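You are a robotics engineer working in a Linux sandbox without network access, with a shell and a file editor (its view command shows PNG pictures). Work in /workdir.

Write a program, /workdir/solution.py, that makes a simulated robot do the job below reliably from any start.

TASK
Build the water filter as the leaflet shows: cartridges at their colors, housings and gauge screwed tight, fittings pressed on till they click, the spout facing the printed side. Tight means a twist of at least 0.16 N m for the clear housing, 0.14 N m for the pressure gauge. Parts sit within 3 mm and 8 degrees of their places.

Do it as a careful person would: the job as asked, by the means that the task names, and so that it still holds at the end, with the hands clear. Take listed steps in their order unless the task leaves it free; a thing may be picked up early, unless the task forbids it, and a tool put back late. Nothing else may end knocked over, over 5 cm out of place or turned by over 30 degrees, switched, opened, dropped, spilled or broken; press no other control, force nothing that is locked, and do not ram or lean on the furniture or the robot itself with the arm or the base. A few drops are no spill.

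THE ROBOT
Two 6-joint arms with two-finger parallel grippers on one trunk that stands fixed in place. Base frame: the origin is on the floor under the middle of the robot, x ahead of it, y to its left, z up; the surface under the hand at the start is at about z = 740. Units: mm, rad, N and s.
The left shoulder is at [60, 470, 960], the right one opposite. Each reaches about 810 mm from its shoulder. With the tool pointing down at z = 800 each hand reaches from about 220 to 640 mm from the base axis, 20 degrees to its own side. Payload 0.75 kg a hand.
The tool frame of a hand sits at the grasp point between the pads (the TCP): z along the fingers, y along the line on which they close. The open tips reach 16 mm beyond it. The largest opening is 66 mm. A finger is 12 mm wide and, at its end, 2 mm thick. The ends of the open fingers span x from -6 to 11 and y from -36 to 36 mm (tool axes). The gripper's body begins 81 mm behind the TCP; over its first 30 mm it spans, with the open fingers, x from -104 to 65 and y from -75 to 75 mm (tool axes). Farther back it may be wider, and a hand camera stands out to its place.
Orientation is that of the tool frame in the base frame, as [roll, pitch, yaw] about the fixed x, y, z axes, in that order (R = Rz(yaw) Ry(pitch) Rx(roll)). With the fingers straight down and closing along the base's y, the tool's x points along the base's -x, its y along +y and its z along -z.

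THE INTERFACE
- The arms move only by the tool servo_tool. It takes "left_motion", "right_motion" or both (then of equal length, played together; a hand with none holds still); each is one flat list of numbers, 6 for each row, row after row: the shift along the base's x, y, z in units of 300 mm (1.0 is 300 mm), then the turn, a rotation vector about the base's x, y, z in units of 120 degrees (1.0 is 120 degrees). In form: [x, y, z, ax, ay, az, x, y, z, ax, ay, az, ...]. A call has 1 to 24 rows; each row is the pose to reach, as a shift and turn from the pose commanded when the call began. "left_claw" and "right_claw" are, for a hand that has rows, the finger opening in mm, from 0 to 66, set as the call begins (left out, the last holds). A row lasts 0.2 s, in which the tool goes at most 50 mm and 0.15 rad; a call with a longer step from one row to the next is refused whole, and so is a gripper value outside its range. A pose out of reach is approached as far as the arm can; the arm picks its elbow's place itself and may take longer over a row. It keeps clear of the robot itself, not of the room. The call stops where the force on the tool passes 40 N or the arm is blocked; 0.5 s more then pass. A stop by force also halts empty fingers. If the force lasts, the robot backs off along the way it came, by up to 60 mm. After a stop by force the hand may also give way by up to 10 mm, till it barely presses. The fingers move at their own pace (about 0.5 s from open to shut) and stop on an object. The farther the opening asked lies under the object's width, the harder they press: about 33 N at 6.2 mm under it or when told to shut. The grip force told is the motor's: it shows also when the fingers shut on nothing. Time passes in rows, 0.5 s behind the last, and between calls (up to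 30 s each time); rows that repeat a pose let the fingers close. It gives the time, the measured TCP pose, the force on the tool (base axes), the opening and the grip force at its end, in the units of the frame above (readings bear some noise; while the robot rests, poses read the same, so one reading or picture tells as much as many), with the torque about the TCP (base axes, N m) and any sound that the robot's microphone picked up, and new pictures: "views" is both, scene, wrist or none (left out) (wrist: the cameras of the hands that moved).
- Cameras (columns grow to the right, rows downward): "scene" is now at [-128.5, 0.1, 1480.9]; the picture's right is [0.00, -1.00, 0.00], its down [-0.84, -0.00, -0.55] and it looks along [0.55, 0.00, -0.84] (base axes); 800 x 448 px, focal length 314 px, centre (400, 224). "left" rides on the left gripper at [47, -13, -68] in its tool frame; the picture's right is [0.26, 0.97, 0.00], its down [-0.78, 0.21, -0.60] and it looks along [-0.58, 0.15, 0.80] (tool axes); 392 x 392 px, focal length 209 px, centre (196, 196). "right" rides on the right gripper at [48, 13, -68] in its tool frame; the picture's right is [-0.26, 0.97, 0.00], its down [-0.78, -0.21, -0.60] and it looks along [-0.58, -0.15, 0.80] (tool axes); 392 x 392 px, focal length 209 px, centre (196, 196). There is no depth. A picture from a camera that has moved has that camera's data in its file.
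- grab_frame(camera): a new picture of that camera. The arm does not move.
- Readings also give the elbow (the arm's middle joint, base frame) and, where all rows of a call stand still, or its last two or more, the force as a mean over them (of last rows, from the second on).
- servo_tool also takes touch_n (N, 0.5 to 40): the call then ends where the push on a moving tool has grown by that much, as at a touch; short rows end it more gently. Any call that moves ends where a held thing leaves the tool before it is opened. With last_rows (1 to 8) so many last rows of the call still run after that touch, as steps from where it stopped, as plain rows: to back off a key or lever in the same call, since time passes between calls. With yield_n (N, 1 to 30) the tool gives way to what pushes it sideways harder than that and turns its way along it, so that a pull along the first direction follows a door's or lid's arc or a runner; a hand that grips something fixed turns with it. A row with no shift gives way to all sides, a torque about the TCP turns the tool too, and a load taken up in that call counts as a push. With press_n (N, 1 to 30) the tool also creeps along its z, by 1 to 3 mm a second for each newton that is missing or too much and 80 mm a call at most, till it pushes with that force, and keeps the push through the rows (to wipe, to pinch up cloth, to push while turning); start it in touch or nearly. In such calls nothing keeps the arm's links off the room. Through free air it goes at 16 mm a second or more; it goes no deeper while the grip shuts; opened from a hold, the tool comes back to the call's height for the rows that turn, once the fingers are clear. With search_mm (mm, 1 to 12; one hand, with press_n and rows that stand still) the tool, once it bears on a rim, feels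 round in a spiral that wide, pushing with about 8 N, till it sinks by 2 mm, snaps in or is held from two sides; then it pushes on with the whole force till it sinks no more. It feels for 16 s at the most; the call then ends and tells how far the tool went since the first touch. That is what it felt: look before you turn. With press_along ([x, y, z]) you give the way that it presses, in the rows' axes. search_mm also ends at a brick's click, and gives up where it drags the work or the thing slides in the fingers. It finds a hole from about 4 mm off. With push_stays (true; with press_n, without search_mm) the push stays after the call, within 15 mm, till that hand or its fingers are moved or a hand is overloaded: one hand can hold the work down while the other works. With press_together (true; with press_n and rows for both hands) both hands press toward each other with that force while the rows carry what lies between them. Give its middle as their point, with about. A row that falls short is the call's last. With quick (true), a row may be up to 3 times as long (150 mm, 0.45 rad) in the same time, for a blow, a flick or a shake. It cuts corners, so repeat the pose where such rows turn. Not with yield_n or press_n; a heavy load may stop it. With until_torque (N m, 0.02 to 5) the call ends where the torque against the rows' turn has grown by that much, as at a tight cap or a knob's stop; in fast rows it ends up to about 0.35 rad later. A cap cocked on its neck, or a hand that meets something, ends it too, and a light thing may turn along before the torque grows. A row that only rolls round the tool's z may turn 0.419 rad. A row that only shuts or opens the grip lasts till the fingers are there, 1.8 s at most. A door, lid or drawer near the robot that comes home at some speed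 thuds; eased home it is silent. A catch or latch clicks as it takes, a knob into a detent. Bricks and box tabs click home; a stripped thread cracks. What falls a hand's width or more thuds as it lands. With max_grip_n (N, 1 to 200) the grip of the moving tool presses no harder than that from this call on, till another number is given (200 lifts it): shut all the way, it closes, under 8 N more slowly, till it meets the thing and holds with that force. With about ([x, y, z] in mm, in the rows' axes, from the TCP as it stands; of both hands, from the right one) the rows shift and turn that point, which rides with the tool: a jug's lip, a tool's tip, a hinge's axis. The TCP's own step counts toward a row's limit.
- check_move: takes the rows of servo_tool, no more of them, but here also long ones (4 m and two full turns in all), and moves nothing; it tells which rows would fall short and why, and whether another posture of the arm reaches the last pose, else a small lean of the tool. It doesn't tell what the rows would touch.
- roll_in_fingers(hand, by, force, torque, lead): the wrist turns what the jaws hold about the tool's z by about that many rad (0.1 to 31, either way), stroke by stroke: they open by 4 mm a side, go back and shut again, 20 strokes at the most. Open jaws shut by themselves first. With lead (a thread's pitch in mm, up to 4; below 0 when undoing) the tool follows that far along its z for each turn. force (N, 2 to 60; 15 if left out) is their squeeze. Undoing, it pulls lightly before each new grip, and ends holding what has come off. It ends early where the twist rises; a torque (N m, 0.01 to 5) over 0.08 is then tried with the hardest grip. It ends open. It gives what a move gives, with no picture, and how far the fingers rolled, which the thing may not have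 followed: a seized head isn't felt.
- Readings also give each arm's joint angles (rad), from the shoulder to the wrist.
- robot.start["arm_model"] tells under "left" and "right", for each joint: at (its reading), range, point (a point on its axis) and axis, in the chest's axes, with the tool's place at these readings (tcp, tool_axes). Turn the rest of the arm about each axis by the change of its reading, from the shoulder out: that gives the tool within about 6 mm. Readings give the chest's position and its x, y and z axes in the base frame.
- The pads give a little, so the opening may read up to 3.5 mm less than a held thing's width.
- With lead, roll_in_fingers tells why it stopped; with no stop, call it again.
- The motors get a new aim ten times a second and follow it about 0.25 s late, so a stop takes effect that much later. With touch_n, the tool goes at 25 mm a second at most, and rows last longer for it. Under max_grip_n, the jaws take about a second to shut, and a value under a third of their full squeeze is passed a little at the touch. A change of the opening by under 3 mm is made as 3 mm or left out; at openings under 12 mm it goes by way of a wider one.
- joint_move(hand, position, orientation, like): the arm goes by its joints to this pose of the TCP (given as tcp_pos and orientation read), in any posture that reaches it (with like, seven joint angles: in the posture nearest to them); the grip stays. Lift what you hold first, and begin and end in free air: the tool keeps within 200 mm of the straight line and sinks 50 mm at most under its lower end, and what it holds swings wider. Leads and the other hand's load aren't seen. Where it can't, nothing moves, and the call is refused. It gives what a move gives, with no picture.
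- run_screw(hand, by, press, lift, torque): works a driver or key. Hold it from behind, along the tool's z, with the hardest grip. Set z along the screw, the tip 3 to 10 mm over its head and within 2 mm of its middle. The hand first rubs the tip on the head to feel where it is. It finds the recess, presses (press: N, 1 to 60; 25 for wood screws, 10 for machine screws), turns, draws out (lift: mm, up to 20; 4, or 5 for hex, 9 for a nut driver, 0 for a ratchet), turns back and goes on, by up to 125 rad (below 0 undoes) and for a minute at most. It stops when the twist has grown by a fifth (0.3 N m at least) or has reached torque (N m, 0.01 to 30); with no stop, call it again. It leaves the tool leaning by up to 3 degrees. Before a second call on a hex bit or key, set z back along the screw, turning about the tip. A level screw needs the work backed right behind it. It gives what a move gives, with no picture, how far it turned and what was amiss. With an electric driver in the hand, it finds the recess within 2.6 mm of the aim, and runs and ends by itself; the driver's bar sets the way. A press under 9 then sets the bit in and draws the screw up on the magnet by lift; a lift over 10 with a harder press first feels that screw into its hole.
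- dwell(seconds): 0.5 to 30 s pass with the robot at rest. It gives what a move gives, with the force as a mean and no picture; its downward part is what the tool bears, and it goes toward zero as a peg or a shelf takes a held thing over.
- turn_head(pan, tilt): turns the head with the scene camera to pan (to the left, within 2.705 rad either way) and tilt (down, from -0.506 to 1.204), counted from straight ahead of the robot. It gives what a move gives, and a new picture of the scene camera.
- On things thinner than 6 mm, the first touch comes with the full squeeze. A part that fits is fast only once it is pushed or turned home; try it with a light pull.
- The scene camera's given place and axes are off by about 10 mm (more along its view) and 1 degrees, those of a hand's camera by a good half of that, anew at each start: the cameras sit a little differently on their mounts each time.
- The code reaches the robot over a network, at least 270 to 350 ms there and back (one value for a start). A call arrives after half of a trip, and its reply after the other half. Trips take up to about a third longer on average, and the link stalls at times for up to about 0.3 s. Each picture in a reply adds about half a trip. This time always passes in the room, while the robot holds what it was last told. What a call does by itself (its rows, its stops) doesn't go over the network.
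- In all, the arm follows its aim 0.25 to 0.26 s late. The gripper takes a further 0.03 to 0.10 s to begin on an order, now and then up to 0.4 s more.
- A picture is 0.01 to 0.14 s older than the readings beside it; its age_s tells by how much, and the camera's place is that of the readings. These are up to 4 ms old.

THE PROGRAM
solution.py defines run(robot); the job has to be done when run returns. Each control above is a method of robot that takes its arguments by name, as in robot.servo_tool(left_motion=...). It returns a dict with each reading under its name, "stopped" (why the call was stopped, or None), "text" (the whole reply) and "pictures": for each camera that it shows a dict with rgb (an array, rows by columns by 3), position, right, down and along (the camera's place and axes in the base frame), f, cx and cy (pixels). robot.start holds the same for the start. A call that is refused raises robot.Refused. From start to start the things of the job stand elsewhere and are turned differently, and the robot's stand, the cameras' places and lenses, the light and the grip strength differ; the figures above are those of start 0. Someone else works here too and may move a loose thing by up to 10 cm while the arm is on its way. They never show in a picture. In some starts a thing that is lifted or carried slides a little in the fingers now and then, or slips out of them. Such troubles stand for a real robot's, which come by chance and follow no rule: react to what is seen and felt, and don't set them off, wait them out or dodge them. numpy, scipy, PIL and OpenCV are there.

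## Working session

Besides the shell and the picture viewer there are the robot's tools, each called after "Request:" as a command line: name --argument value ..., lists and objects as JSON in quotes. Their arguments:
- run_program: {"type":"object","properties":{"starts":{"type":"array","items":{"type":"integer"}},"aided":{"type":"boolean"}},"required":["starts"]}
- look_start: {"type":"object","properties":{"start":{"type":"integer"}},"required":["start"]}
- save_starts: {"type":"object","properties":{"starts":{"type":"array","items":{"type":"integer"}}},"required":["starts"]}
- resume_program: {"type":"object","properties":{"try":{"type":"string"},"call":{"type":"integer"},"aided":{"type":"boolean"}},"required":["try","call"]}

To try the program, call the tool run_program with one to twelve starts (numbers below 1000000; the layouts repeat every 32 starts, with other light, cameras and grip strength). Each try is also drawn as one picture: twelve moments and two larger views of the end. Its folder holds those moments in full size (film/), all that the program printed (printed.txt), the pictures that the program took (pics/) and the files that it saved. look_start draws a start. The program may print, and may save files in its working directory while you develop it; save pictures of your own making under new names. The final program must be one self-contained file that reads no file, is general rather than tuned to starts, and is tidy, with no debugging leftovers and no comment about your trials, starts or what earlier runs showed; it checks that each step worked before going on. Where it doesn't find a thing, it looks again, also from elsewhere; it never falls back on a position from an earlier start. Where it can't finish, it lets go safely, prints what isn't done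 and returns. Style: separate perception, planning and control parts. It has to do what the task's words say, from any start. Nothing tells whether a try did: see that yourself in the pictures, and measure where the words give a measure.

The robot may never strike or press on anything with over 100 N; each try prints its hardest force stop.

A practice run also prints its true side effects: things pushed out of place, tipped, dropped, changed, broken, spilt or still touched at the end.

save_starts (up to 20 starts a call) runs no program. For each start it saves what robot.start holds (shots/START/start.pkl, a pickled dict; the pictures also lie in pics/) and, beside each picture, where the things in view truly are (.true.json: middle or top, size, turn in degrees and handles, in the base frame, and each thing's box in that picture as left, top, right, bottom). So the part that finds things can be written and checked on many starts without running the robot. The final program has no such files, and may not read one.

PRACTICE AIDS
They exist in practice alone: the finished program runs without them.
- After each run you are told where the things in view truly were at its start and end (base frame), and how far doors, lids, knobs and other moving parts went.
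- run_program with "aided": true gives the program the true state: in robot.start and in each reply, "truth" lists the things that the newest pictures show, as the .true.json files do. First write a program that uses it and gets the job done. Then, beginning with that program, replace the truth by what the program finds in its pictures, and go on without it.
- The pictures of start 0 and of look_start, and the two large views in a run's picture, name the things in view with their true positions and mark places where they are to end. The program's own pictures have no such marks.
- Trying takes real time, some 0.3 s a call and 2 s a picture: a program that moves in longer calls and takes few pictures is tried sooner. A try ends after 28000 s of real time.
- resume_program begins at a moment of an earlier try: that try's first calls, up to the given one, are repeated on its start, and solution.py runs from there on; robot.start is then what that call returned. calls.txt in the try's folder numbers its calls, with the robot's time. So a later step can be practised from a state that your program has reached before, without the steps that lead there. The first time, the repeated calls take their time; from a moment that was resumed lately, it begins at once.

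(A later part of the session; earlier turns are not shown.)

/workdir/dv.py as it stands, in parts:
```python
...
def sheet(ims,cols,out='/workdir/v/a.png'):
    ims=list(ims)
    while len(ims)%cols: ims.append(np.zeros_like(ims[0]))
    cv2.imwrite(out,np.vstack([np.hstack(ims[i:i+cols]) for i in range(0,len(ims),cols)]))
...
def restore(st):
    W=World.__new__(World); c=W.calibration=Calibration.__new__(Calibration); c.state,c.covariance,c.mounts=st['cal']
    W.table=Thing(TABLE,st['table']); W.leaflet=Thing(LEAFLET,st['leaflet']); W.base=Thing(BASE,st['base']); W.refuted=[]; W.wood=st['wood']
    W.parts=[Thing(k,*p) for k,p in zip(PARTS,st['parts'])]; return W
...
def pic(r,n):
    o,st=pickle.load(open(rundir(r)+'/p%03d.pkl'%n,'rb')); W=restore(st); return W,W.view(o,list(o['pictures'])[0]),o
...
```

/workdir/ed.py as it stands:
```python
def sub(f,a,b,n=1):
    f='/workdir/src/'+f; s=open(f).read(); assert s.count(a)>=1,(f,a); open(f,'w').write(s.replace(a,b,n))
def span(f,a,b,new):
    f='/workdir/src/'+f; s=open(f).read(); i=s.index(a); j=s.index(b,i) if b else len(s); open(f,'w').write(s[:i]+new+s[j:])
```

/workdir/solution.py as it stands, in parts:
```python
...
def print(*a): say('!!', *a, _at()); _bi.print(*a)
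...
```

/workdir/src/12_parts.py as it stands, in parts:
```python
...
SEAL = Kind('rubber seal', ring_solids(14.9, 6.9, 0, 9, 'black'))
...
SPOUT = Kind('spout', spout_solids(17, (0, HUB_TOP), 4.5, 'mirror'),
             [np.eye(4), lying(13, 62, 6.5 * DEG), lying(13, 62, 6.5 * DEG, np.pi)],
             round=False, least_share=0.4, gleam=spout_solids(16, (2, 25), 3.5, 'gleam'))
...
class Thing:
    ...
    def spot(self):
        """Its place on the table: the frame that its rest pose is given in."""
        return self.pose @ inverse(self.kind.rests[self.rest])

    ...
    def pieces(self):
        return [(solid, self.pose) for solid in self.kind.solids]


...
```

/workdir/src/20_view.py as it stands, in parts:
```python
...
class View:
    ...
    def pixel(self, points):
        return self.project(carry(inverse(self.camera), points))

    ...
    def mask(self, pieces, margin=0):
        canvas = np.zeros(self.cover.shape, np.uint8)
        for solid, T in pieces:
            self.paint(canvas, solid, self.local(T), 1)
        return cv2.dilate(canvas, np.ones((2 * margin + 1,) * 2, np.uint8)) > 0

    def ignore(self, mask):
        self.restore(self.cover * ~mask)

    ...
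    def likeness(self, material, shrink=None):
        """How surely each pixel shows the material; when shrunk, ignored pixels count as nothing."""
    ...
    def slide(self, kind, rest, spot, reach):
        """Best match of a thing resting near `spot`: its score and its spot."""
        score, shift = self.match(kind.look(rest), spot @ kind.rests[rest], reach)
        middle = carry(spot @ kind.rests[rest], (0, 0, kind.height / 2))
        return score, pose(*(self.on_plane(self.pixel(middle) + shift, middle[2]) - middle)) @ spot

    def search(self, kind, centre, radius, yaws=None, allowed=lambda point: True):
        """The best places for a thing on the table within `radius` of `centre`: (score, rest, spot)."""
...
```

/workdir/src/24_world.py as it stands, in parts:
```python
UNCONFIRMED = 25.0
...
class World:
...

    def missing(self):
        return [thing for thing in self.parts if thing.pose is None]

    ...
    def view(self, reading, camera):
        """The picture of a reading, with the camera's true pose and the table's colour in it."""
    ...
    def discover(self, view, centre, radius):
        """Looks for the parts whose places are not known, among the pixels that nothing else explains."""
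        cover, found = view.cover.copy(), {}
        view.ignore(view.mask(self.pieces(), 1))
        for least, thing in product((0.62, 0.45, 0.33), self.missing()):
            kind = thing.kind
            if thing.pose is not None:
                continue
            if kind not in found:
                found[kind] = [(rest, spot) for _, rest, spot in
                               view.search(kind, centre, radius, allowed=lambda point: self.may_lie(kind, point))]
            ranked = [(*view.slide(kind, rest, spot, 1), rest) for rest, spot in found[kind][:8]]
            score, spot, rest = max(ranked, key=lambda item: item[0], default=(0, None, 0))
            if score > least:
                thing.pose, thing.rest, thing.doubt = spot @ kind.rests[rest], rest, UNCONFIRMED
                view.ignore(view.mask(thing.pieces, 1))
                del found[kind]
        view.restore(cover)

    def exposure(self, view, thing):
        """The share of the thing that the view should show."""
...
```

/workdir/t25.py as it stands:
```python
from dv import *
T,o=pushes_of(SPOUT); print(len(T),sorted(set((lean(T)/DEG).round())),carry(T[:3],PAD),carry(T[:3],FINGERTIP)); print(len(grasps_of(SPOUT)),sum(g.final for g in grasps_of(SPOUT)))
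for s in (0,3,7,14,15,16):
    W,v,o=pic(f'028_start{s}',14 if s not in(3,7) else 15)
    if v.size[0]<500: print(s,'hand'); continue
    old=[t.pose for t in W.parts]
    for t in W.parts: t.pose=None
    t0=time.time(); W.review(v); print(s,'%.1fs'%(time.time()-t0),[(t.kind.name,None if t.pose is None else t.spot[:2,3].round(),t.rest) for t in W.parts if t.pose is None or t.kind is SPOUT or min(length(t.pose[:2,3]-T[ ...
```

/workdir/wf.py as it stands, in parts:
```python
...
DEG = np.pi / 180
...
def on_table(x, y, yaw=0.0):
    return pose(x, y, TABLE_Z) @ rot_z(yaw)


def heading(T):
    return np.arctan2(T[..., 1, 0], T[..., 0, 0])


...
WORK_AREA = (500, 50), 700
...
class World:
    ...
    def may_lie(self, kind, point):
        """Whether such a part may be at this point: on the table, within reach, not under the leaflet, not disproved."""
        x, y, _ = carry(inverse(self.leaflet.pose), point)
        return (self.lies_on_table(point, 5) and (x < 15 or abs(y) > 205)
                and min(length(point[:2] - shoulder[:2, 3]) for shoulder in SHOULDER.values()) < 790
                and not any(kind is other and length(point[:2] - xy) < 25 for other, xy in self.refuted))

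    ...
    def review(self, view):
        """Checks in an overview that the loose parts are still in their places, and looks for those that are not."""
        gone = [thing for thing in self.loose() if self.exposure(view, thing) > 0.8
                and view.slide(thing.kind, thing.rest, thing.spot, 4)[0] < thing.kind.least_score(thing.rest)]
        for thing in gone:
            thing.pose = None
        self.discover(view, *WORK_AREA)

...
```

```bash
cd /workdir; cat src/20_view.py src/22_calibration.py; cat x_exp.py x_only.py build.py
```

```text
# ====================================================================================== perception

# Each material's colour next to that of the table: mean and deviation of (log brightness, red - blue, green excess).
MATERIALS = {
    'wood': ((-0.05, 0.0, 0.0), (0.25, 0.07, 0.025)),
    'white': ((0.70, -0.44, 0.01), (0.22, 0.08, 0.03)),
    'grey': ((0.20, -0.52, 0.0), (0.28, 0.08, 0.03)),
    'black': ((-0.72, -0.34, 0.0), (0.30, 0.12, 0.04)),
    'blue': ((-0.05, -1.35, -0.04), (0.25, 0.25, 0.06)),
    'red': ((-0.35, 0.55, -0.40), (0.35, 0.18, 0.09)),
    'green': ((-0.25, -0.73, 0.48), (0.33, 0.17, 0.11)),
    'orange': ((0.10, 0.65, 0.05), (0.30, 0.22, 0.05)),
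    'brass': ((-0.15, 0.50, 0.22), (0.40, 0.25, 0.08)),
    'gleam': ((0.30, -0.32, 0.02), (0.35, 0.12, 0.03)),
    'mirror': ((0.25, -0.30, 0.02), (0.40, 0.13, 0.03)),
    'clear': ((0.20, -0.36, 0.01), (0.20, 0.09, 0.03)),
}
COLOUR_AXES = np.array([[1 / 3, 1, -0.5], [1 / 3, 0, 1], [1 / 3, -1, -0.5]], np.float32)
EDGE_WEIGHTS = np.array([0.7, 0.8, 0.9], np.float32)
NEAR_PLANE = 10.0


def colour_of(rgb):
    return np.log(np.asarray(rgb, np.float32) + 12) @ COLOUR_AXES


@dataclass
class Fit:
    """A pose found from an outline, its covariance (own axes), and how much of the outline was really there."""
    pose: np.ndarray
    covariance: np.ndarray
    share: float
    points: int


class View:
    """One picture. `locate` gives its camera's pose; `screens` are (solid, pose) pairs of the robot that may show."""

    def __init__(self, picture, locate, screens):
        self.image = cv2.GaussianBlur(np.asarray(picture['rgb'], np.float32), (0, 0), 0.6)
        self.size = np.array(self.image.shape[1::-1])
        self.focal, self.centre = picture['f'], np.array([picture['cx'], picture['cy']]) - 0.5
        self.locate, self.camera = locate, locate()
        self._screens = [(solid, self.local(T)) for solid, T in screens]
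        self.wood = None
        self.cover = np.ones(self.image.shape[:2], np.float32)
        self._likeness = {}

    @property
    def screens(self):
        return [(solid, self.camera @ T) for solid, T in self._screens]

    def local(self, T):
        return inverse(self.camera) @ T

    def project(self, local_points):
        return local_points[..., :2] / np.maximum(local_points[..., 2:], 1e-6) * self.focal + self.centre

    def pixel(self, points):
        return self.project(carry(inverse(self.camera), points))

    def rays(self, pixels):
        return np.concatenate([(pixels - self.centre) / self.focal, np.ones(pixels.shape[:-1] + (1,))], -1)

    def on_plane(self, pixels, z):
        rays = self.rays(np.asarray(pixels, float)) @ self.camera[:3, :3].T
        return self.camera[:3, 3] + rays * ((z - self.camera[2, 3]) / np.minimum(rays[..., 2:], -1e-3))

    def contains(self, pixels, border=0):
        return ((pixels >= border) & (pixels <= self.size - 1 - border)).all(-1)

    def contour(self, solid, local_pose):
        """The corners of a solid's silhouette in order: in the camera's frame and in pixels."""
        points = carry(local_pose, solid.vertices)
        front = points[:, 2] >= NEAR_PLANE
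        if not front.any():
            return None
        if not front.all():
            a, b = points[front][:, None], points[~front][None]
            cuts = a + (b - a) * (a[..., 2:] - NEAR_PLANE) / (a[..., 2:] - b[..., 2:])
            points = np.vstack([points[front], cuts.reshape(-1, 3)])
        pixels = self.project(points)
        order = cv2.convexHull(pixels.astype(np.float32), returnPoints=False)[:, 0]
        return points[order], pixels[order]

    # ---- regions: which pixels look like a material, and where a shape matches them

    def paint(self, canvas, solid, local_pose, value, shrink=1, corner=(0, 0)):
        contour = self.contour(solid, local_pose)
        if contour is not None:
            pixels = (contour[1] + 0.5) / shrink - 0.5 - corner
            cv2.fillConvexPoly(canvas, (pixels.clip(-3e4, 3e4) * 16).round().astype(np.int32), value, shift=4)

    def mask(self, pieces, margin=0):
        canvas = np.zeros(self.cover.shape, np.uint8)
        for solid, T in pieces:
            self.paint(canvas, solid, self.local(T), 1)
        return cv2.dilate(canvas, np.ones((2 * margin + 1,) * 2, np.uint8)) > 0

    def ignore(self, mask):
        self.restore(self.cover * ~mask)

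    def restore(self, cover):
        self.cover = cover
        self._likeness = {key: value for key, value in self._likeness.items() if key[1] is None}

    @cached_property
    def colours(self):
        return colour_of(self.image)

    def density(self, material):
        mean, deviation = np.array(MATERIALS[material], np.float32)
        distance = (((self.colours - self.wood - mean) / deviation) ** 2).sum(-1)
        return (1 + distance / 12) ** -7.5

    def likeness(self, material, shrink=None):
        """How surely each pixel shows the material; when shrunk, ignored pixels count as nothing."""
        key = material, shrink
        if key not in self._likeness:
            if key == ('any', None):
                self._likeness[key] = np.ones_like(self.cover)
            elif shrink is None:
                own = self.density(material)
                self._likeness[key] = own / (own + (material != 'wood') * self.density('wood') + 0.02)
            else:
                self._likeness[key] = cv2.resize(self.likeness(material) * self.cover, None, fx=1 / shrink,
                                                 fy=1 / shrink, interpolation=cv2.INTER_AREA)
        return self._likeness[key]

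    def match(self, solids, T, reach):
        """Slides the shape by up to `reach` pixels; gives the best score (1 is perfect) and the pixel shift."""
        local = self.local(T)
        corners = carry(local, np.vstack([solid.vertices for solid in solids]))
        pixels = self.project(corners).clip(-60, self.size + 60)
        extent = np.ptp(pixels, axis=0)
        if corners[:, 2].min() < NEAR_PLANE or extent.min() < 1:
            return -1.0, np.zeros(2)
        shrink = 2 ** int(np.clip(np.log2(np.sqrt(extent.prod()) / 28), 0, 3))
        corner = np.floor(pixels.min(0) / shrink).astype(int) - 4
        width, height = (extent / shrink).astype(int) + 10
        materials = sorted({solid.material for solid in solids})
        labels = np.zeros((2 * height, 2 * width), np.uint8)
        centres = carry(T, np.array([solid.vertices.mean(0) for solid in solids]))
        for k in np.lexsort((-length(centres - self.camera[:3, 3]), np.round(centres[:, 2] / 3))):
            self.paint(labels, solids[k], local, materials.index(solids[k].material) + 1, shrink / 2, 2 * corner)
        steps = int(reach / shrink) + 1
        window = (int(width + 2 * steps), int(height + 2 * steps))
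        shift = np.array([[1, 0, steps - corner[0]], [0, 1, steps - corner[1]]], float)

        def correlate(image, template):
            small = cv2.resize(4 * template.astype(np.float32), (width, height), interpolation=cv2.INTER_AREA)
            return cv2.matchTemplate(cv2.warpAffine(image, shift, window, flags=cv2.INTER_NEAREST), small, cv2.TM_CCORR)

        scores, whole = 0.0, np.zeros(labels.shape)
        for k, material in enumerate(materials, 1):
            inside = (labels == k).astype(np.uint8)
            if material != 'mask' and inside.any():
                around = cv2.dilate(inside, np.ones((11, 11), np.uint8)) * (labels == 0)
                weight = np.sqrt(inside.sum())
                scores += correlate(self.likeness(material, shrink),
                                    inside / weight - around * weight / max(around.sum(), 5 * weight))
                whole += inside / weight
        if not whole.any():
            return -1.0, np.zeros(2)
        scores /= 0.2 * whole.sum() + 0.8 * np.maximum(correlate(self.likeness('any', shrink), whole), 0.4 * whole.sum())
        _, best, _, place = cv2.minMaxLoc(scores)
        return best, (np.array(place) - steps) * shrink

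    def slide(self, kind, rest, spot, reach):
        """Best match of a thing resting near `spot`: its score and its spot."""
        score, shift = self.match(kind.look(rest), spot @ kind.rests[rest], reach)
        middle = carry(spot @ kind.rests[rest], (0, 0, kind.height / 2))
        return score, pose(*(self.on_plane(self.pixel(middle) + shift, middle[2]) - middle)) @ spot

    def search(self, kind, centre, radius, yaws=None, allowed=lambda point: True):
        """The best places for a thing on the table within `radius` of `centre`: (score, rest, spot)."""
        gap = 0.17 * length(self.camera[:3, 3] - (*centre, TABLE_Z))
        steps = np.arange(-round(radius / gap), round(radius / gap) + 1) * gap
        points = np.array([(centre[0] + dx, centre[1] + dy, TABLE_Z) for dx, dy in product(steps, steps)
                           if np.hypot(dx, dy) <= radius + gap / 2])
        evidence = cv2.dilate(sum(cv2.blur(self.likeness(material, 1), (3, 3)) for material in
                                  {solid.material for solid in kind.solids} - {'mask'}), np.ones((65, 65), np.uint8))
        found = []
        for point, pixel in zip(points, self.pixel(points)):
            if self.contains(pixel, -25) and evidence[tuple(pixel.clip(0, self.size - 1).astype(int)[::-1])] > 0.4:
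                reach = self.focal * min(radius, 0.6 * gap) / length(self.camera[:3, 3] - point)
                for rest in range(len(kind.rests)):
                    for yaw in kind.yaws(kind.rests[rest]) if yaws is None else yaws:
                        found.append((*self.slide(kind, rest, on_table(*point[:2], yaw), reach), rest))
        found.sort(key=lambda item: -item[0])
        best = []
        for _, spot, rest in found:
            crowd = sum(length(spot[:2, 3] - other[:2, 3]) < 20 for _, _, other in best)
            if crowd < 4 and len(best) < 24 and length(spot[:2, 3] - centre) < radius + 15 and allowed(spot[:3, 3]):
                score, spot = self.slide(kind, rest, spot, 3)
                best.append((score, rest, spot))
        return sorted(best, key=lambda item: -item[0])

    # ---- edges: the exact pose of a shape from its outline

    def first_hits(self, pieces, pixels):
        """For each pixel the index of the nearest of the pieces (solid, local pose), or -1."""
        rays = self.rays(pixels)
        depth, index = np.full(len(rays), np.inf), np.full(len(rays), -1)
        for k, (solid, T) in enumerate(pieces):
            points = carry(T, solid.vertices)
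            flat = points[:, :2] / np.maximum(points[:, 2:], 1e-3)
            near = np.flatnonzero(((rays[:, :2] >= flat.min(0)) & (rays[:, :2] <= flat.max(0))).all(1))
            if len(near):
                normals = solid.planes[:, :3] @ T[:3, :3].T
                slope = rays[near] @ normals.T + 1e-12
                crossing = (normals @ T[:3, 3] - solid.planes[:, 3]) / slope
                entry = np.where(slope < 0, crossing, 0).max(1)
                hit = (entry < np.where(slope > 0, crossing, np.inf).min(1)) & (entry < depth[near])
                depth[near[hit]], index[near[hit]] = entry[hit], k
        return index

    def outline(self, solids, T, others):
        """Visible outline points: in the thing's frame, in pixels, their normals and the colour step across them.

        At the edge of a mirror the step is not known beforehand (NaN).
        """
        local = self.local(T)
        pieces = [(solid, local) for solid in solids if solid.material != 'clear']
        samples = [(np.zeros(0, int), np.zeros((0, 3)), np.zeros((0, 2)), np.zeros((0, 2)))]
        for k, (solid, _) in enumerate(pieces):
            contour = self.contour(solid, local) if solid.sharp else None
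            if contour is None:
                continue
            corners, pixels = contour
            sides = np.roll(pixels, -1, 0) - pixels
            lengths = length(sides) + 1e-9
            ends = np.cumsum(lengths)
            along = np.arange(1.2, ends[-1], 2.5)
            i = np.searchsorted(ends, along)
            share = (1 - (ends[i] - along) / lengths[i])[:, None]
            a, b = corners[i], np.roll(corners, -1, 0)[i]
            points = ((1 - share) * a / a[:, 2:] + share * b / b[:, 2:]) / ((1 - share) / a[:, 2:] + share / b[:, 2:])
            sample = (np.full(len(i), k), points, pixels[i] + share * sides[i], sides[i, ::-1] * (1, -1) / lengths[i, None])
            samples.append([column[self.contains(sample[2], 4)] for column in sample])
        owner, points, pixels, normals = map(np.concatenate, zip(*samples))
        pieces += [(solid, self.local(place)) for solid, place in others if solid.material != 'clear']
        hits = self.first_hits(pieces, np.vstack([pixels + normals * step for step in (-2, -0.7, 0.7, 3)])).reshape(4, -1)
        names = np.array([solid.material for solid, _ in pieces] + ['white' if solids[0].material == 'wood' else 'wood'])
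        colours = np.array([MATERIALS.get(name, MATERIALS['wood'])[0] for name in names]) * EDGE_WEIGHTS
        step = colours[hits[2]] - colours[hits[1]]
        mirror = (names[hits[1]] == 'mirror') & (names[hits[2]] != 'mirror')
        good = ((hits[1] == owner) & ((length(step) > 0.15) | mirror) & (names[hits[2]] == names[hits[3]])
                & (names[hits] != 'mask').all(0))
        step[mirror] = np.nan
        return carry(inverse(local), points[good]), pixels[good], normals[good], step[good]

    def edge_offsets(self, pixels, normals, steps, reach):
        """How far along each normal the expected colour step really lies, and how clear it is."""
        offsets = np.arange(-reach - 2, reach + 2.01, 0.5)
        grid = pixels[:, None] + normals[:, None] * offsets[:, None]
        grids = [(grid + side * (normals[:, ::-1] * (-1, 1))[:, None]).astype(np.float32) for side in (-1, 0, 1)]
        rgb = sum(cv2.remap(self.image, g[..., 0], g[..., 1], cv2.INTER_LINEAR, borderMode=cv2.BORDER_REPLICATE)
                  for g in grids) / 3
        colours = colour_of(rgb) * EDGE_WEIGHTS
        change, offsets = colours[:, 4:] - colours[:, :-4], offsets[2:-2]
        size = np.nan_to_num(length(steps), nan=0.45)[:, None]
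        wanted = np.where(np.isnan(steps[:, :1]), length(change), np.einsum('nsc,nc->ns', change, steps / size))
        clarity = (wanted - 0.5 * np.sqrt(np.maximum((change ** 2).sum(2) - wanted ** 2, 0))) / size
        peak = (wanted[:, 1:-1] >= wanted[:, 2:]) & (wanted[:, 1:-1] > wanted[:, :-2])
        merit = peak * clarity[:, 1:-1].clip(0, 0.5) * np.exp(-0.8 * (offsets[1:-1] / reach) ** 2)
        rows, best = np.arange(len(pixels)), merit.argmax(1) + 1
        around = rgb[rows[:, None], best[:, None] + np.arange(-1, 6)]
        rise = np.diff(np.einsum('nsc,nc->ns', around, around[:, -1] - around[:, 0])).clip(0) ** 2 + 1e-6
        return (offsets[best] + rise @ np.arange(-1.25, 1.3, 0.5) / rise.sum(1),
                ((clarity[rows, best] * (merit[rows, best - 1] > 0) - 0.06) / 0.2).clip(0, 1))

    def fit(self, solids, expected, covariance, others=(), start=None, reaches=(8, 5, 3, 2.5), tries=1, enough=0.88):
        """Fits the outline of the solids, given the expected pose and its covariance in the thing's own axes.

        While too little of the outline is met, it starts anew from a jittered pose.
        """
        best, dice = None, np.random.default_rng(0)
        start = expected if start is None else start
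        jitter = np.linalg.inv(np.linalg.inv(covariance) + np.linalg.inv(spread(6, 4)))
        for attempt in range(tries):
            offset = dice.multivariate_normal(np.zeros(6), jitter) * (attempt > 0)
            fit = self.converge(solids, expected, covariance, others, start @ twist(offset), reaches)
            if best is None or fit.share > best.share:
                best = fit
            if best.share >= enough:
                break
        return best

    def converge(self, solids, expected, covariance, others, T, reaches):
        prior = np.linalg.inv(covariance)
        for reach in reaches:
            points, pixels, normals, steps = self.outline(solids, T, others)
            if len(points) < 6:
                return Fit(expected, covariance, 0.0, 0)
            offsets, clarity = self.edge_offsets(pixels, normals, steps, reach)
            local = self.local(T)
            seen = carry(local, points)
            pull = (self.focal / seen[:, 2:] * np.c_[normals, -(normals * seen[:, :2]).sum(1) / seen[:, 2]]) @ local[:3, :3]
            J, error, move = np.c_[pull, np.cross(points, pull)], between(expected, T), np.zeros(6)
            for scale in np.geomspace(reach, max(reach / 5, 0.6), 6):
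                weights = clarity / (1 + ((offsets - J @ move) / scale) ** 2) ** 2 / max(scale, 1) ** 2
                information = J.T @ (J * weights[:, None]) + prior
                move = np.linalg.solve(information, J.T @ (weights * offsets) - prior @ error)
            T = T @ twist(move)
        good = (np.abs(offsets - J @ move) < 1) & (clarity > 0.2)
        return Fit(T, np.linalg.inv(information), good.mean(), int(good.sum()))


def tool_reading(reading, hand):
    return frame(Rotation.from_euler('xyz', reading[hand + '_orientation']).as_matrix(), reading[hand + '_tcp_pos'])


def joint_reading(reading, hand):
    """Joint angles, taken from the tool pose because that is given more finely than they are."""
    given = np.delete(reading[hand + '_joint angles'], 2) * JOINT_SIGN[hand]
    fine = solve_arm(inverse(SHOULDER[hand]) @ tool_reading(reading, hand))
    return fine if np.abs(fine - given).max() < 0.02 else given


def camera_reading(picture):
    return frame(np.array([picture['right'], picture['down'], picture['along']]).T, picture['position'])


class Calibration:
    """Kalman filter over the errors of arms and cameras, and over the pose of the filter base that reveals them.

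    Per arm: offsets of six joints, of the camera on its mount and of the shoulder.
    """
    ARM = np.r_[np.array([0.7, 0.5, 0.5, 2.5, 2.5, 2.5]) * DEG, 4, 4, 7, np.full(3, 0.7 * DEG),
                7, 5, 1.5, 0.3 * DEG, 0.3 * DEG, 1e-5]
    PRIOR = np.r_[ARM, ARM, 8, 8, 20, np.full(3, 0.9 * DEG), 60, 60, 0.2]
    FIRST = {'left': 0, 'right': 18}
    SCENE, BASE = slice(36, 42), slice(42, 45)

    def __init__(self, start):
        self.mounts = {hand: inverse(tool_reading(start, hand)) @ camera_reading(start['pictures'][hand]) for hand in HANDS}
        self.state = np.zeros(len(self.PRIOR))
        self.forget()

    def forget(self):
        self.covariance = np.diag(self.PRIOR ** 2)

    def loosen_base(self, shift, turn, spot=None):
        """The base may have moved by about that much (mm, degrees), maybe to a known spot."""
        if spot is not None:
            self.state[self.BASE] = *spot[:2, 3], heading(spot)
        self.covariance[self.BASE, self.BASE] += np.diag([shift, shift, turn * DEG]) ** 2

    def _six(self, hand, group):
        return self.state[self.FIRST[hand] + 6 * group:][:6]

    def shoulder(self, hand):
        return SHOULDER[hand] @ twist(self._six(hand, 2))

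    def tool(self, hand, q):
        """Where the tool truly is when the joints read q."""
        return self.shoulder(hand) @ forward(q + self._six(hand, 0))

    def joints(self, hand, T):
        """What the joints read when the tool truly is at T."""
        return solve_arm(inverse(self.shoulder(hand)) @ T) - self._six(hand, 0)

    def mount(self, hand):
        return self.mounts[hand] @ twist(self._six(hand, 1))

    def camera(self, hand, q):
        return self.tool(hand, q) @ self.mount(hand)

    def scene_camera(self, picture):
        return camera_reading(picture) @ twist(self.state[self.SCENE])

    @property
    def base(self):
        return on_table(*self.state[self.BASE])

    def sensitivity(self, predict):
        """How the pose that `predict` gives changes with each number of the state."""
        state, first, columns = self.state, predict(), []
        for step in np.diag(self.PRIOR * 1e-3):
            self.state = state + step
            columns.append(between(first, predict()) / step.sum())
        self.state = state
        return np.array(columns).T

    def observe(self, view, solids, predict, noise, least_share, **options):
        """Fits solids whose pose before the camera `predict` gives, and learns from the fit if it is a good one."""
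        A = self.sensitivity(predict)
        expected, doubt = view.camera @ predict(), A @ self.covariance @ A.T + noise
        fit = view.fit(solids, expected, doubt, **options)
        surprise = between(expected, fit.pose)
        if fit.share < least_share or fit.points < 40 or surprise @ np.linalg.solve(doubt, surprise) > 60:
            return None
        gain = self.covariance @ A.T @ np.linalg.inv(doubt)
        self.state = self.state + gain @ surprise
        self.covariance = self.covariance - gain @ (doubt - fit.covariance) @ gain.T
        view.camera = view.locate()
        return fit

def MAKE(robot): return _resumed(robot, '028_start0/p023.pkl')
def SETUP(job): job.run = lambda: EXP(job)
def st(job, arm, tag, T0, q0):
    say(tag, 'd', arm.error(T0, PAD) / np.repeat((-1, -DEG), 3), 'dq', (arm.q - q0) / DEG, 'lead', (arm.command - arm.q) / DEG, 'F', arm.read('ft_force'), 'M', arm.read('wrist_torque'), 'b %.1f' % arm.bearing())
def EXP(job):
    arm, W = job.arms['right'], job.world
    sp = [t for t in W.parts if t.kind is SPOUT][0]
    mouth = carry(inverse(arm.tool), sp.pose[:3, 3]); say(mouth)
    job.look_at_base(arm)
    T0, q0 = arm.tool, arm.q
    st(job, arm, 'start', T0, q0)
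    for f in (6, 8, 10, 12, 14, 16, 18, 21, 24, 27):
        arm.send([arm.strain(q0, (0.05 * f, 0.45 * f, -f), mouth)] * 2); st(job, arm, 'f%d' % f, T0, q0)
        if job.link.clicks: break
    arm.relax(); st(job, arm, 'relaxed', T0, q0); job.look_at_base(arm)
    arm.open(56); arm.line(backed(arm.tool, 40)); job.look_at_base(arm)
    arm.line(raised(arm.tool, 60))
    # touch the plate at several tilts
    for tilt in (45, 20):
        site = W.base.pose @ pose(93, -52, PLATE_TOP) if tilt == 0 else W.base.pose @ pose(135, 30, PLATE_TOP)
        tools = np.array([site @ rot_z(t * DEG) @ rot_y(np.pi - tilt * DEG) @ pose(*-FINGERTIP) @ pose(4.9 * (tilt > 0)) for t in range(0, 360, 15)])
        h, T = job.planner.best_pose(raised(tools, 5), 0, job.planner.relief(), ['right']); T = raised(T, -5)
        job.travel(arm, arm.posture(raised(backed(T, 40), 10)), 0); job.look_at_base(arm)
        arm.line(raised(T, 12), 6); arm.settle(raised(T, 12), FINGERTIP)
        for k in range(16):
            arm.sink(raised(arm.tool, -1.5), FINGERTIP, 1.5, 99) if 0 else None
            c = arm.command.copy(); c[1] += 1.5 / 450; arm.send([c]); say('  tilt', tilt, 'h %.1f b %.1f' % (-arm.error(T, FINGERTIP)[2], arm.bearing()))
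            if arm.bearing() > 9: break
        arm.relax(); arm.line(raised(arm.tool, 30))

ONLY = [SPOUT]
def SETUP(job):
    adv = job.advance
    job.advance = lambda place: place.kind not in ONLY or adv(place)
import glob,sys
src=''.join(open(f).read() for f in sorted(glob.glob('/workdir/src/*.py')))
open('/workdir/wf.py','w').write(src)
if 'final' in sys.argv: open('/workdir/solution.py','w').write(src)
if 'dbg' in sys.argv: open('/workdir/solution.py','w').write(src+open('/workdir/dbg.txt').read()+''.join(open(f).read() for f in sys.argv[2:]))
```

```bash
cd /workdir; cat > t26.py <<'E'
from dv import *
W,v,o=pic('028_start14',14)
for t in W.parts: t.pose=None
W.review(v)
print([(t.kind.name,None if t.pose is None else t.spot[:2,3].round()) for t in W.parts])
for r in v.search(SPOUT,(370,-420),120)[:6]: print(round(r[0],2),r[1],r[2][:2,3],heading(r[2])/DEG,W.may_lie(SPOUT,r[2][:3,3]))
px=v.pixel(np.array([370,-420,750.])).astype(int); print(px,v.wood)
c=lambda im: cv2.resize(im[px[1]-50:px[1]+50,px[0]-70:px[0]+70],None,fx=4,fy=4,interpolation=cv2.INTER_NEAREST)
g=lambda m: np.dstack([(v.likeness(m)*255).astype(np.uint8)]*3)
sheet([c(v.image[:,:,::-1].astype(np.uint8)),c(g('gleam')),c(g('white')),c(np.dstack([(v.cover*255).astype(np.uint8)]*3))],2)
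E
python3 t26.py
```

```text
[('orange cartridge', array([477., 141.])), ('white cartridge', array([369., 225.])), ('clear housing', array([ 500., -147.])), ('clear housing', array([ 493., -291.])), ('clear housing', array([ 596., -440.])), ('black cartridge', array([492., 304.])), ('blue cap', array([262., 249.])), ('blue cap', array([500., 413.])), ('blue cap', array([627., 298.])), ('pressure gauge', array([ 390., -278.])), ('green flow knob', array([ 272., -294.])), ('red port cap', array([ 346., -218.])), ('spout', None), ('inlet elbow', array([ 477., -359.])), ('rubber seal', array([296., 334.])), ('rubber seal', array([610., 384.])), ('rubber seal', array([442., 195.]))]
0.36 2 [ 423.13 -326.65] -63.000000000000014 True
0.35 2 [ 490.66 -400.88] -63.000000000000014 True
0.35 2 [ 435.94 -317.87] -45.000000000000014 True
0.35 1 [ 399.61 -331.96] -90.00000000000001 True
0.35 1 [ 423.13 -326.65] -63.000000000000014 True
0.34 1 [ 490.64 -398.03] -63.000000000000014 True
[562 260] [4.29 0.66 0.04]
```

View /workdir/v/a.png

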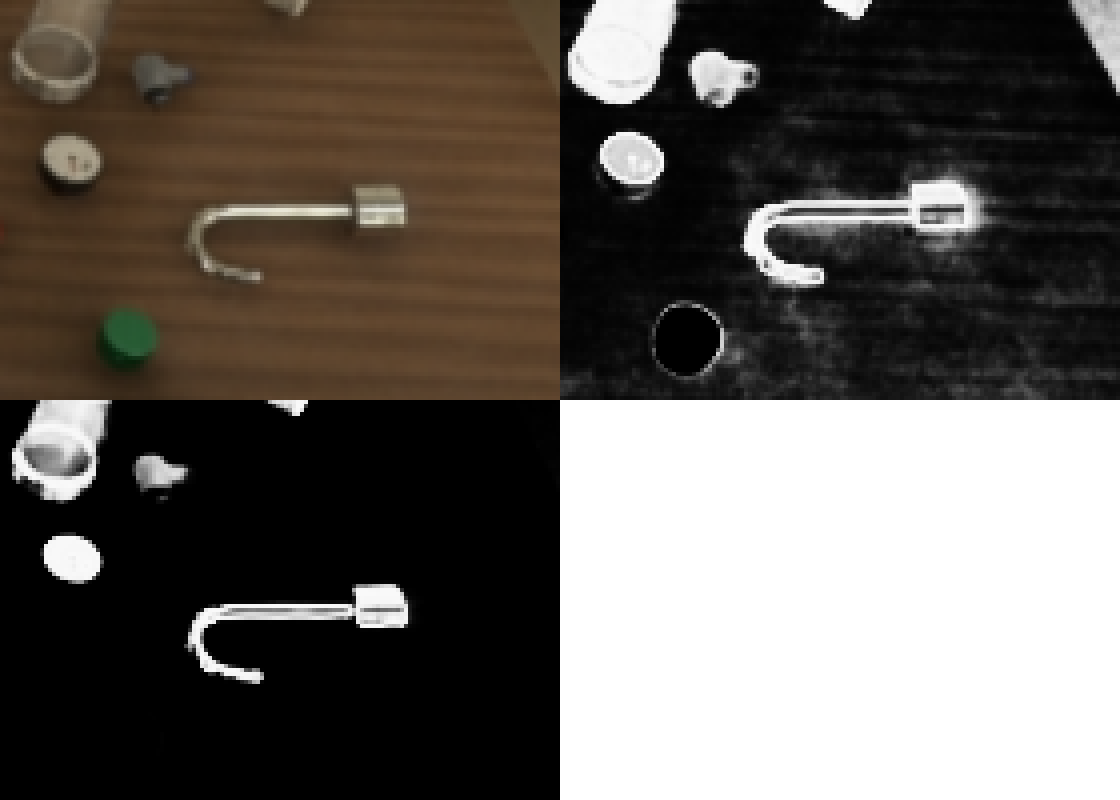

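```bash
cd /workdir; cat ed.py; python3 - <<'E'
from ed import *
sub('20_view.py',"""        distance = (((self.colours - self.wood - mean) / deviation) ** 2).sum(-1)
        return (1 + distance / 12) ** -7.5""","""        off = (self.colours - self.wood - mean) / deviation
        if material in GLARING:
            off[..., 0] = np.minimum(off[..., 0], 0.5)
        return (1 + (off ** 2).sum(-1) / 12) ** -7.5""")
sub('20_view.py',"""COLOUR_AXES =""","""GLARING = ('white', 'gleam', 'mirror')
COLOUR_AXES =""")
E
sed -i 's/(370,-420),120/(330,-490),120/' t26.py; python3 t26.py; python3 t25.py
```

```text
def sub(f,a,b,n=1):
    f='/workdir/src/'+f; s=open(f).read(); assert s.count(a)>=1,(f,a); open(f,'w').write(s.replace(a,b,n))
def span(f,a,b,new):
    f='/workdir/src/'+f; s=open(f).read(); i=s.index(a); j=s.index(b,i) if b else len(s); open(f,'w').write(s[:i]+new+s[j:])
[('orange cartridge', array([477., 141.])), ('white cartridge', array([369., 225.])), ('clear housing', array([ 500., -147.])), ('clear housing', array([ 493., -291.])), ('clear housing', array([ 596., -440.])), ('black cartridge', array([492., 304.])), ('blue cap', array([262., 249.])), ('blue cap', array([500., 413.])), ('blue cap', array([627., 298.])), ('pressure gauge', array([ 390., -278.])), ('green flow knob', array([ 272., -294.])), ('red port cap', array([ 346., -218.])), ('spout', None), ('inlet elbow', array([ 477., -359.])), ('rubber seal', array([296., 334.])), ('rubber seal', array([610., 384.])), ('rubber seal', array([442., 195.]))]
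0.43 1 [ 364.34 -423.75] 90.0 True
0.42 1 [ 366.   -422.11] 90.0 True
0.36 2 [ 341.44 -430.29] 117.0 True
0.34 1 [ 369.96 -522.69] -81.00000000000001 True
0.34 1 [ 392.46 -515.16] -54.00000000000002 True
0.34 1 [ 385.96 -520.75] -63.000000000000014 True
[562 260] [4.29 0.66 0.04]
69 [np.float64(30.0), np.float64(45.0), np.float64(50.0), np.float64(55.0)] [[-2.94  0.   34.23]
 [-3.28  0.   32.35]
 [-3.29  0.   31.72]] [[-0.24  0.   29.55]
 [ 0.54  0.   28.54]
 [ 0.85  0.   28.25]]
106 40
0 10.6s [('spout', array([ 418., -352.]), 1)]
3 10.4s [('spout', array([ 359., -400.]), 1), ('rubber seal', None, 0)]
7 11.1s [('clear housing', array([ 479., -243.]), 1), ('clear housing', array([ 606., -327.]), 1), ('spout', array([ 441., -429.]), 1), ('rubber seal', None, 0)]
14 11.0s [('orange cartridge', array([477., 141.]), 0), ('spout', None, 1)]
15 10.7s [('spout', array([ 262., -412.]), 1)]
16 9.9s [('spout', array([ 325., -371.]), 1)]
```

```bash
cd /workdir; cat > t26.py <<'E'
from dv import *
W,v,o=pic('028_start14',14)
for t in W.parts: t.pose=None
W.review(v)
v.ignore(v.mask(W.pieces(),1))
f=v.search(SPOUT,*WORK_AREA,allowed=lambda p: W.may_lie(SPOUT,p))
for r in f[:8]: print(round(r[0],2),r[1],r[2][:2,3],heading(r[2])/DEG,W.may_lie(SPOUT,r[2][:3,3]))
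for yaw in range(84,100,2): print(yaw, v.slide(SPOUT,1,on_table(364,-423,yaw*DEG),5)[0])
px=v.pixel(np.array([370,-420,750.])).astype(int); print(px,v.wood)
c=lambda im: cv2.resize(im[px[1]-50:px[1]+50,px[0]-70:px[0]+70],None,fx=4,fy=4,interpolation=cv2.INTER_NEAREST)
g=lambda m: np.dstack([(v.likeness(m)*255).astype(np.uint8)]*3)
m=v.mask([(s,on_table(364,-423,90*DEG)@SPOUT.rests[1]) for s in SPOUT.gleam])
im=v.image[:,:,::-1].astype(np.uint8).copy(); im[m,0]=255
sheet([c(im),c(g('gleam'))],2)
E
python3 t26.py
```

```text
0.43 1 [ 364.57 -422.72] 90.0 True
0.37 2 [ 340.06 -428.27] 117.0 True
0.34 1 [ 371.68 -524.37] -81.00000000000001 True
0.33 1 [ 384.47 -518.65] -63.000000000000014 True
0.33 1 [ 378.04 -521.53] -72.00000000000001 True
0.33 2 [ 371.68 -524.37] -81.00000000000001 True
0.33 1 [ 397.17 -510.83] -45.000000000000014 True
0.33 2 [ 364.62 -427.93] 90.0 True
84 0.37410858273506165
86 0.40575024485588074
88 0.42413511872291565
90 0.42784199118614197
92 0.39929720759391785
94 0.3553142845630646
96 0.3185591697692871
98 0.26792657375335693
[562 260] [4.29 0.66 0.04]
```

View /workdir/v/a.png

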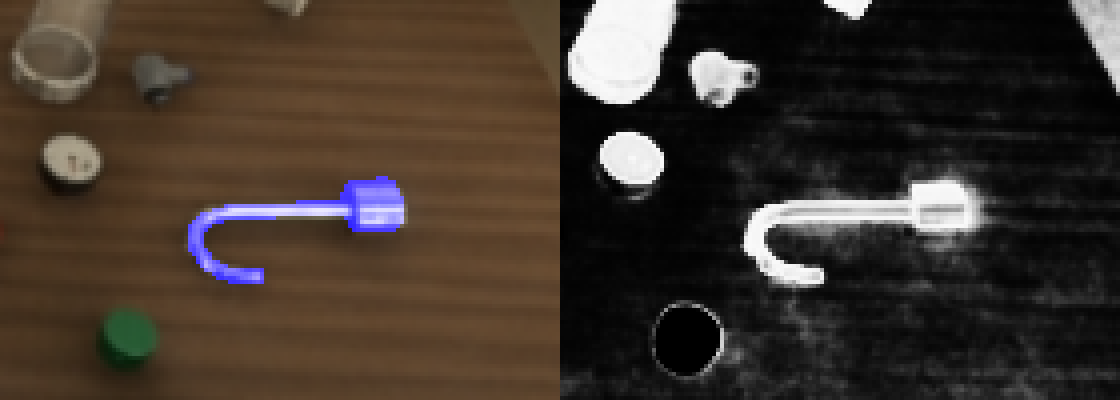

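```bash
cd /workdir; python3 - <<'E'
from ed import *
span('24_world.py',"        cover, found = view.cover.copy(), {}","        view.restore(cover)\n\n    def exposure","""        cover = view.cover.copy()
        view.ignore(view.mask(self.pieces(), 1))
        for least in (0.62, 0.45, 0.33):
            for kind in dict.fromkeys(thing.kind for thing in self.missing()):
                for thing in self.missing(kind):
                    found = view.search(kind, centre, radius, allowed=lambda point: self.may_lie(kind, point))
                    if not found or found[0][0] < least:
                        break
                    _, thing.rest, spot = found[0]
                    thing.pose, thing.doubt = spot @ kind.rests[thing.rest], UNCONFIRMED
                    view.ignore(view.mask(thing.pieces, 1))
""")
sub('24_world.py',"""    def missing(self):
        return [thing for thing in self.parts if thing.pose is None]""","""    def missing(self, kind=None):
        return [thing for thing in self.parts if thing.pose is None and kind in (None, thing.kind)]""")
E
python3 t25.py
cat > t26.py <<'E'
from dv import *
ims=[]
for s in (3,7):
    W,v,o=pic(f'028_start{s}',15)
    print([t.spot[:2,3] for t in W.parts if t.kind is SEAL and t.pose is not None],[t['centre'] for t in o['truth'] if 'seal' in t['name']])
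    ims.append(v.image[:,:,::-1].astype(np.uint8))
sheet(ims,1)
E
python3 t26.py
```

```text
69 [np.float64(30.0), np.float64(45.0), np.float64(50.0), np.float64(55.0)] [[-2.94  0.   34.23]
 [-3.28  0.   32.35]
 [-3.29  0.   31.72]] [[-0.24  0.   29.55]
 [ 0.54  0.   28.54]
 [ 0.85  0.   28.25]]
106 40
0 10.3s [('spout', array([ 418., -352.]), 1)]
3 13.7s [('spout', array([ 357., -402.]), 1), ('rubber seal', None, 0)]
7 11.1s [('clear housing', array([ 479., -243.]), 1), ('clear housing', array([ 606., -327.]), 1), ('spout', array([ 441., -429.]), 1), ('rubber seal', None, 0)]
14 19.5s [('orange cartridge', array([477., 141.]), 0), ('spout', array([ 365., -423.]), 1)]
15 14.9s [('spout', array([ 262., -412.]), 1)]
16 15.3s [('clear housing', array([ 626., -129.]), 1), ('spout', array([ 325., -371.]), 1)]
[array([270.16, 231.18]), array([425.27, 352.34]), array([587.77, 182.22])] [[589.0, 182.0, 744.0], [426.0, 349.0, 744.0], [272.0, 230.0, 744.0]]
[array([428.43, 306.2 ]), array([533.25,  53.3 ]), array([776.49, 135.49])] [[210.0, -20.0, 744.0], [531.0, 56.0, 744.0], [426.0, 308.0, 744.0]]
```

View /workdir/v/a.png

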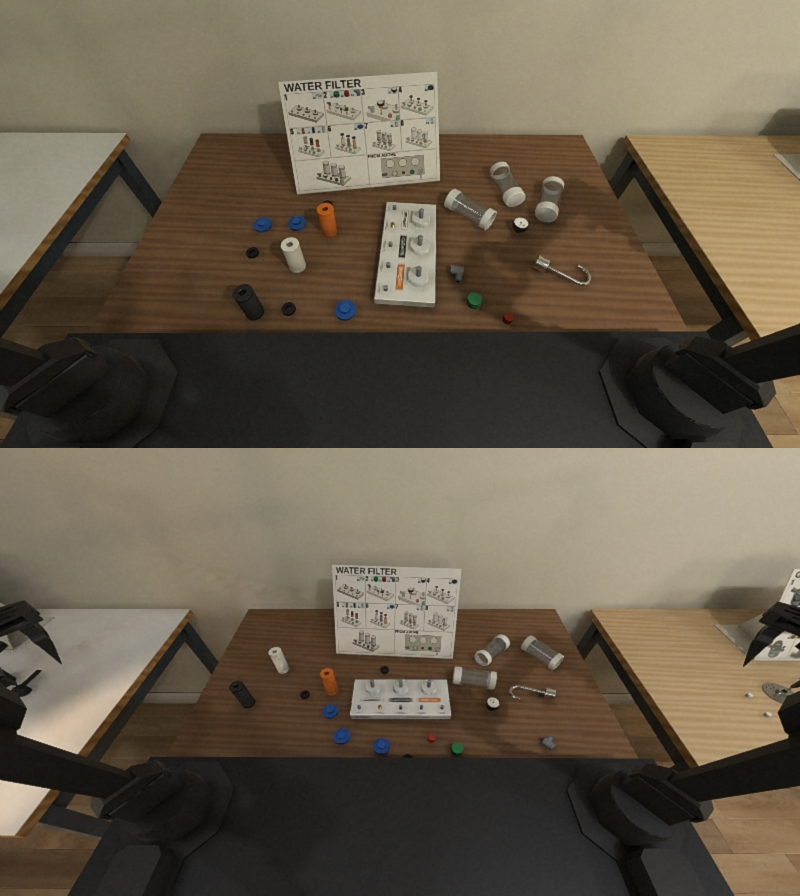

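```bash
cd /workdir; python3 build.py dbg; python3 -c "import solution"
```

```text
(no output)
```

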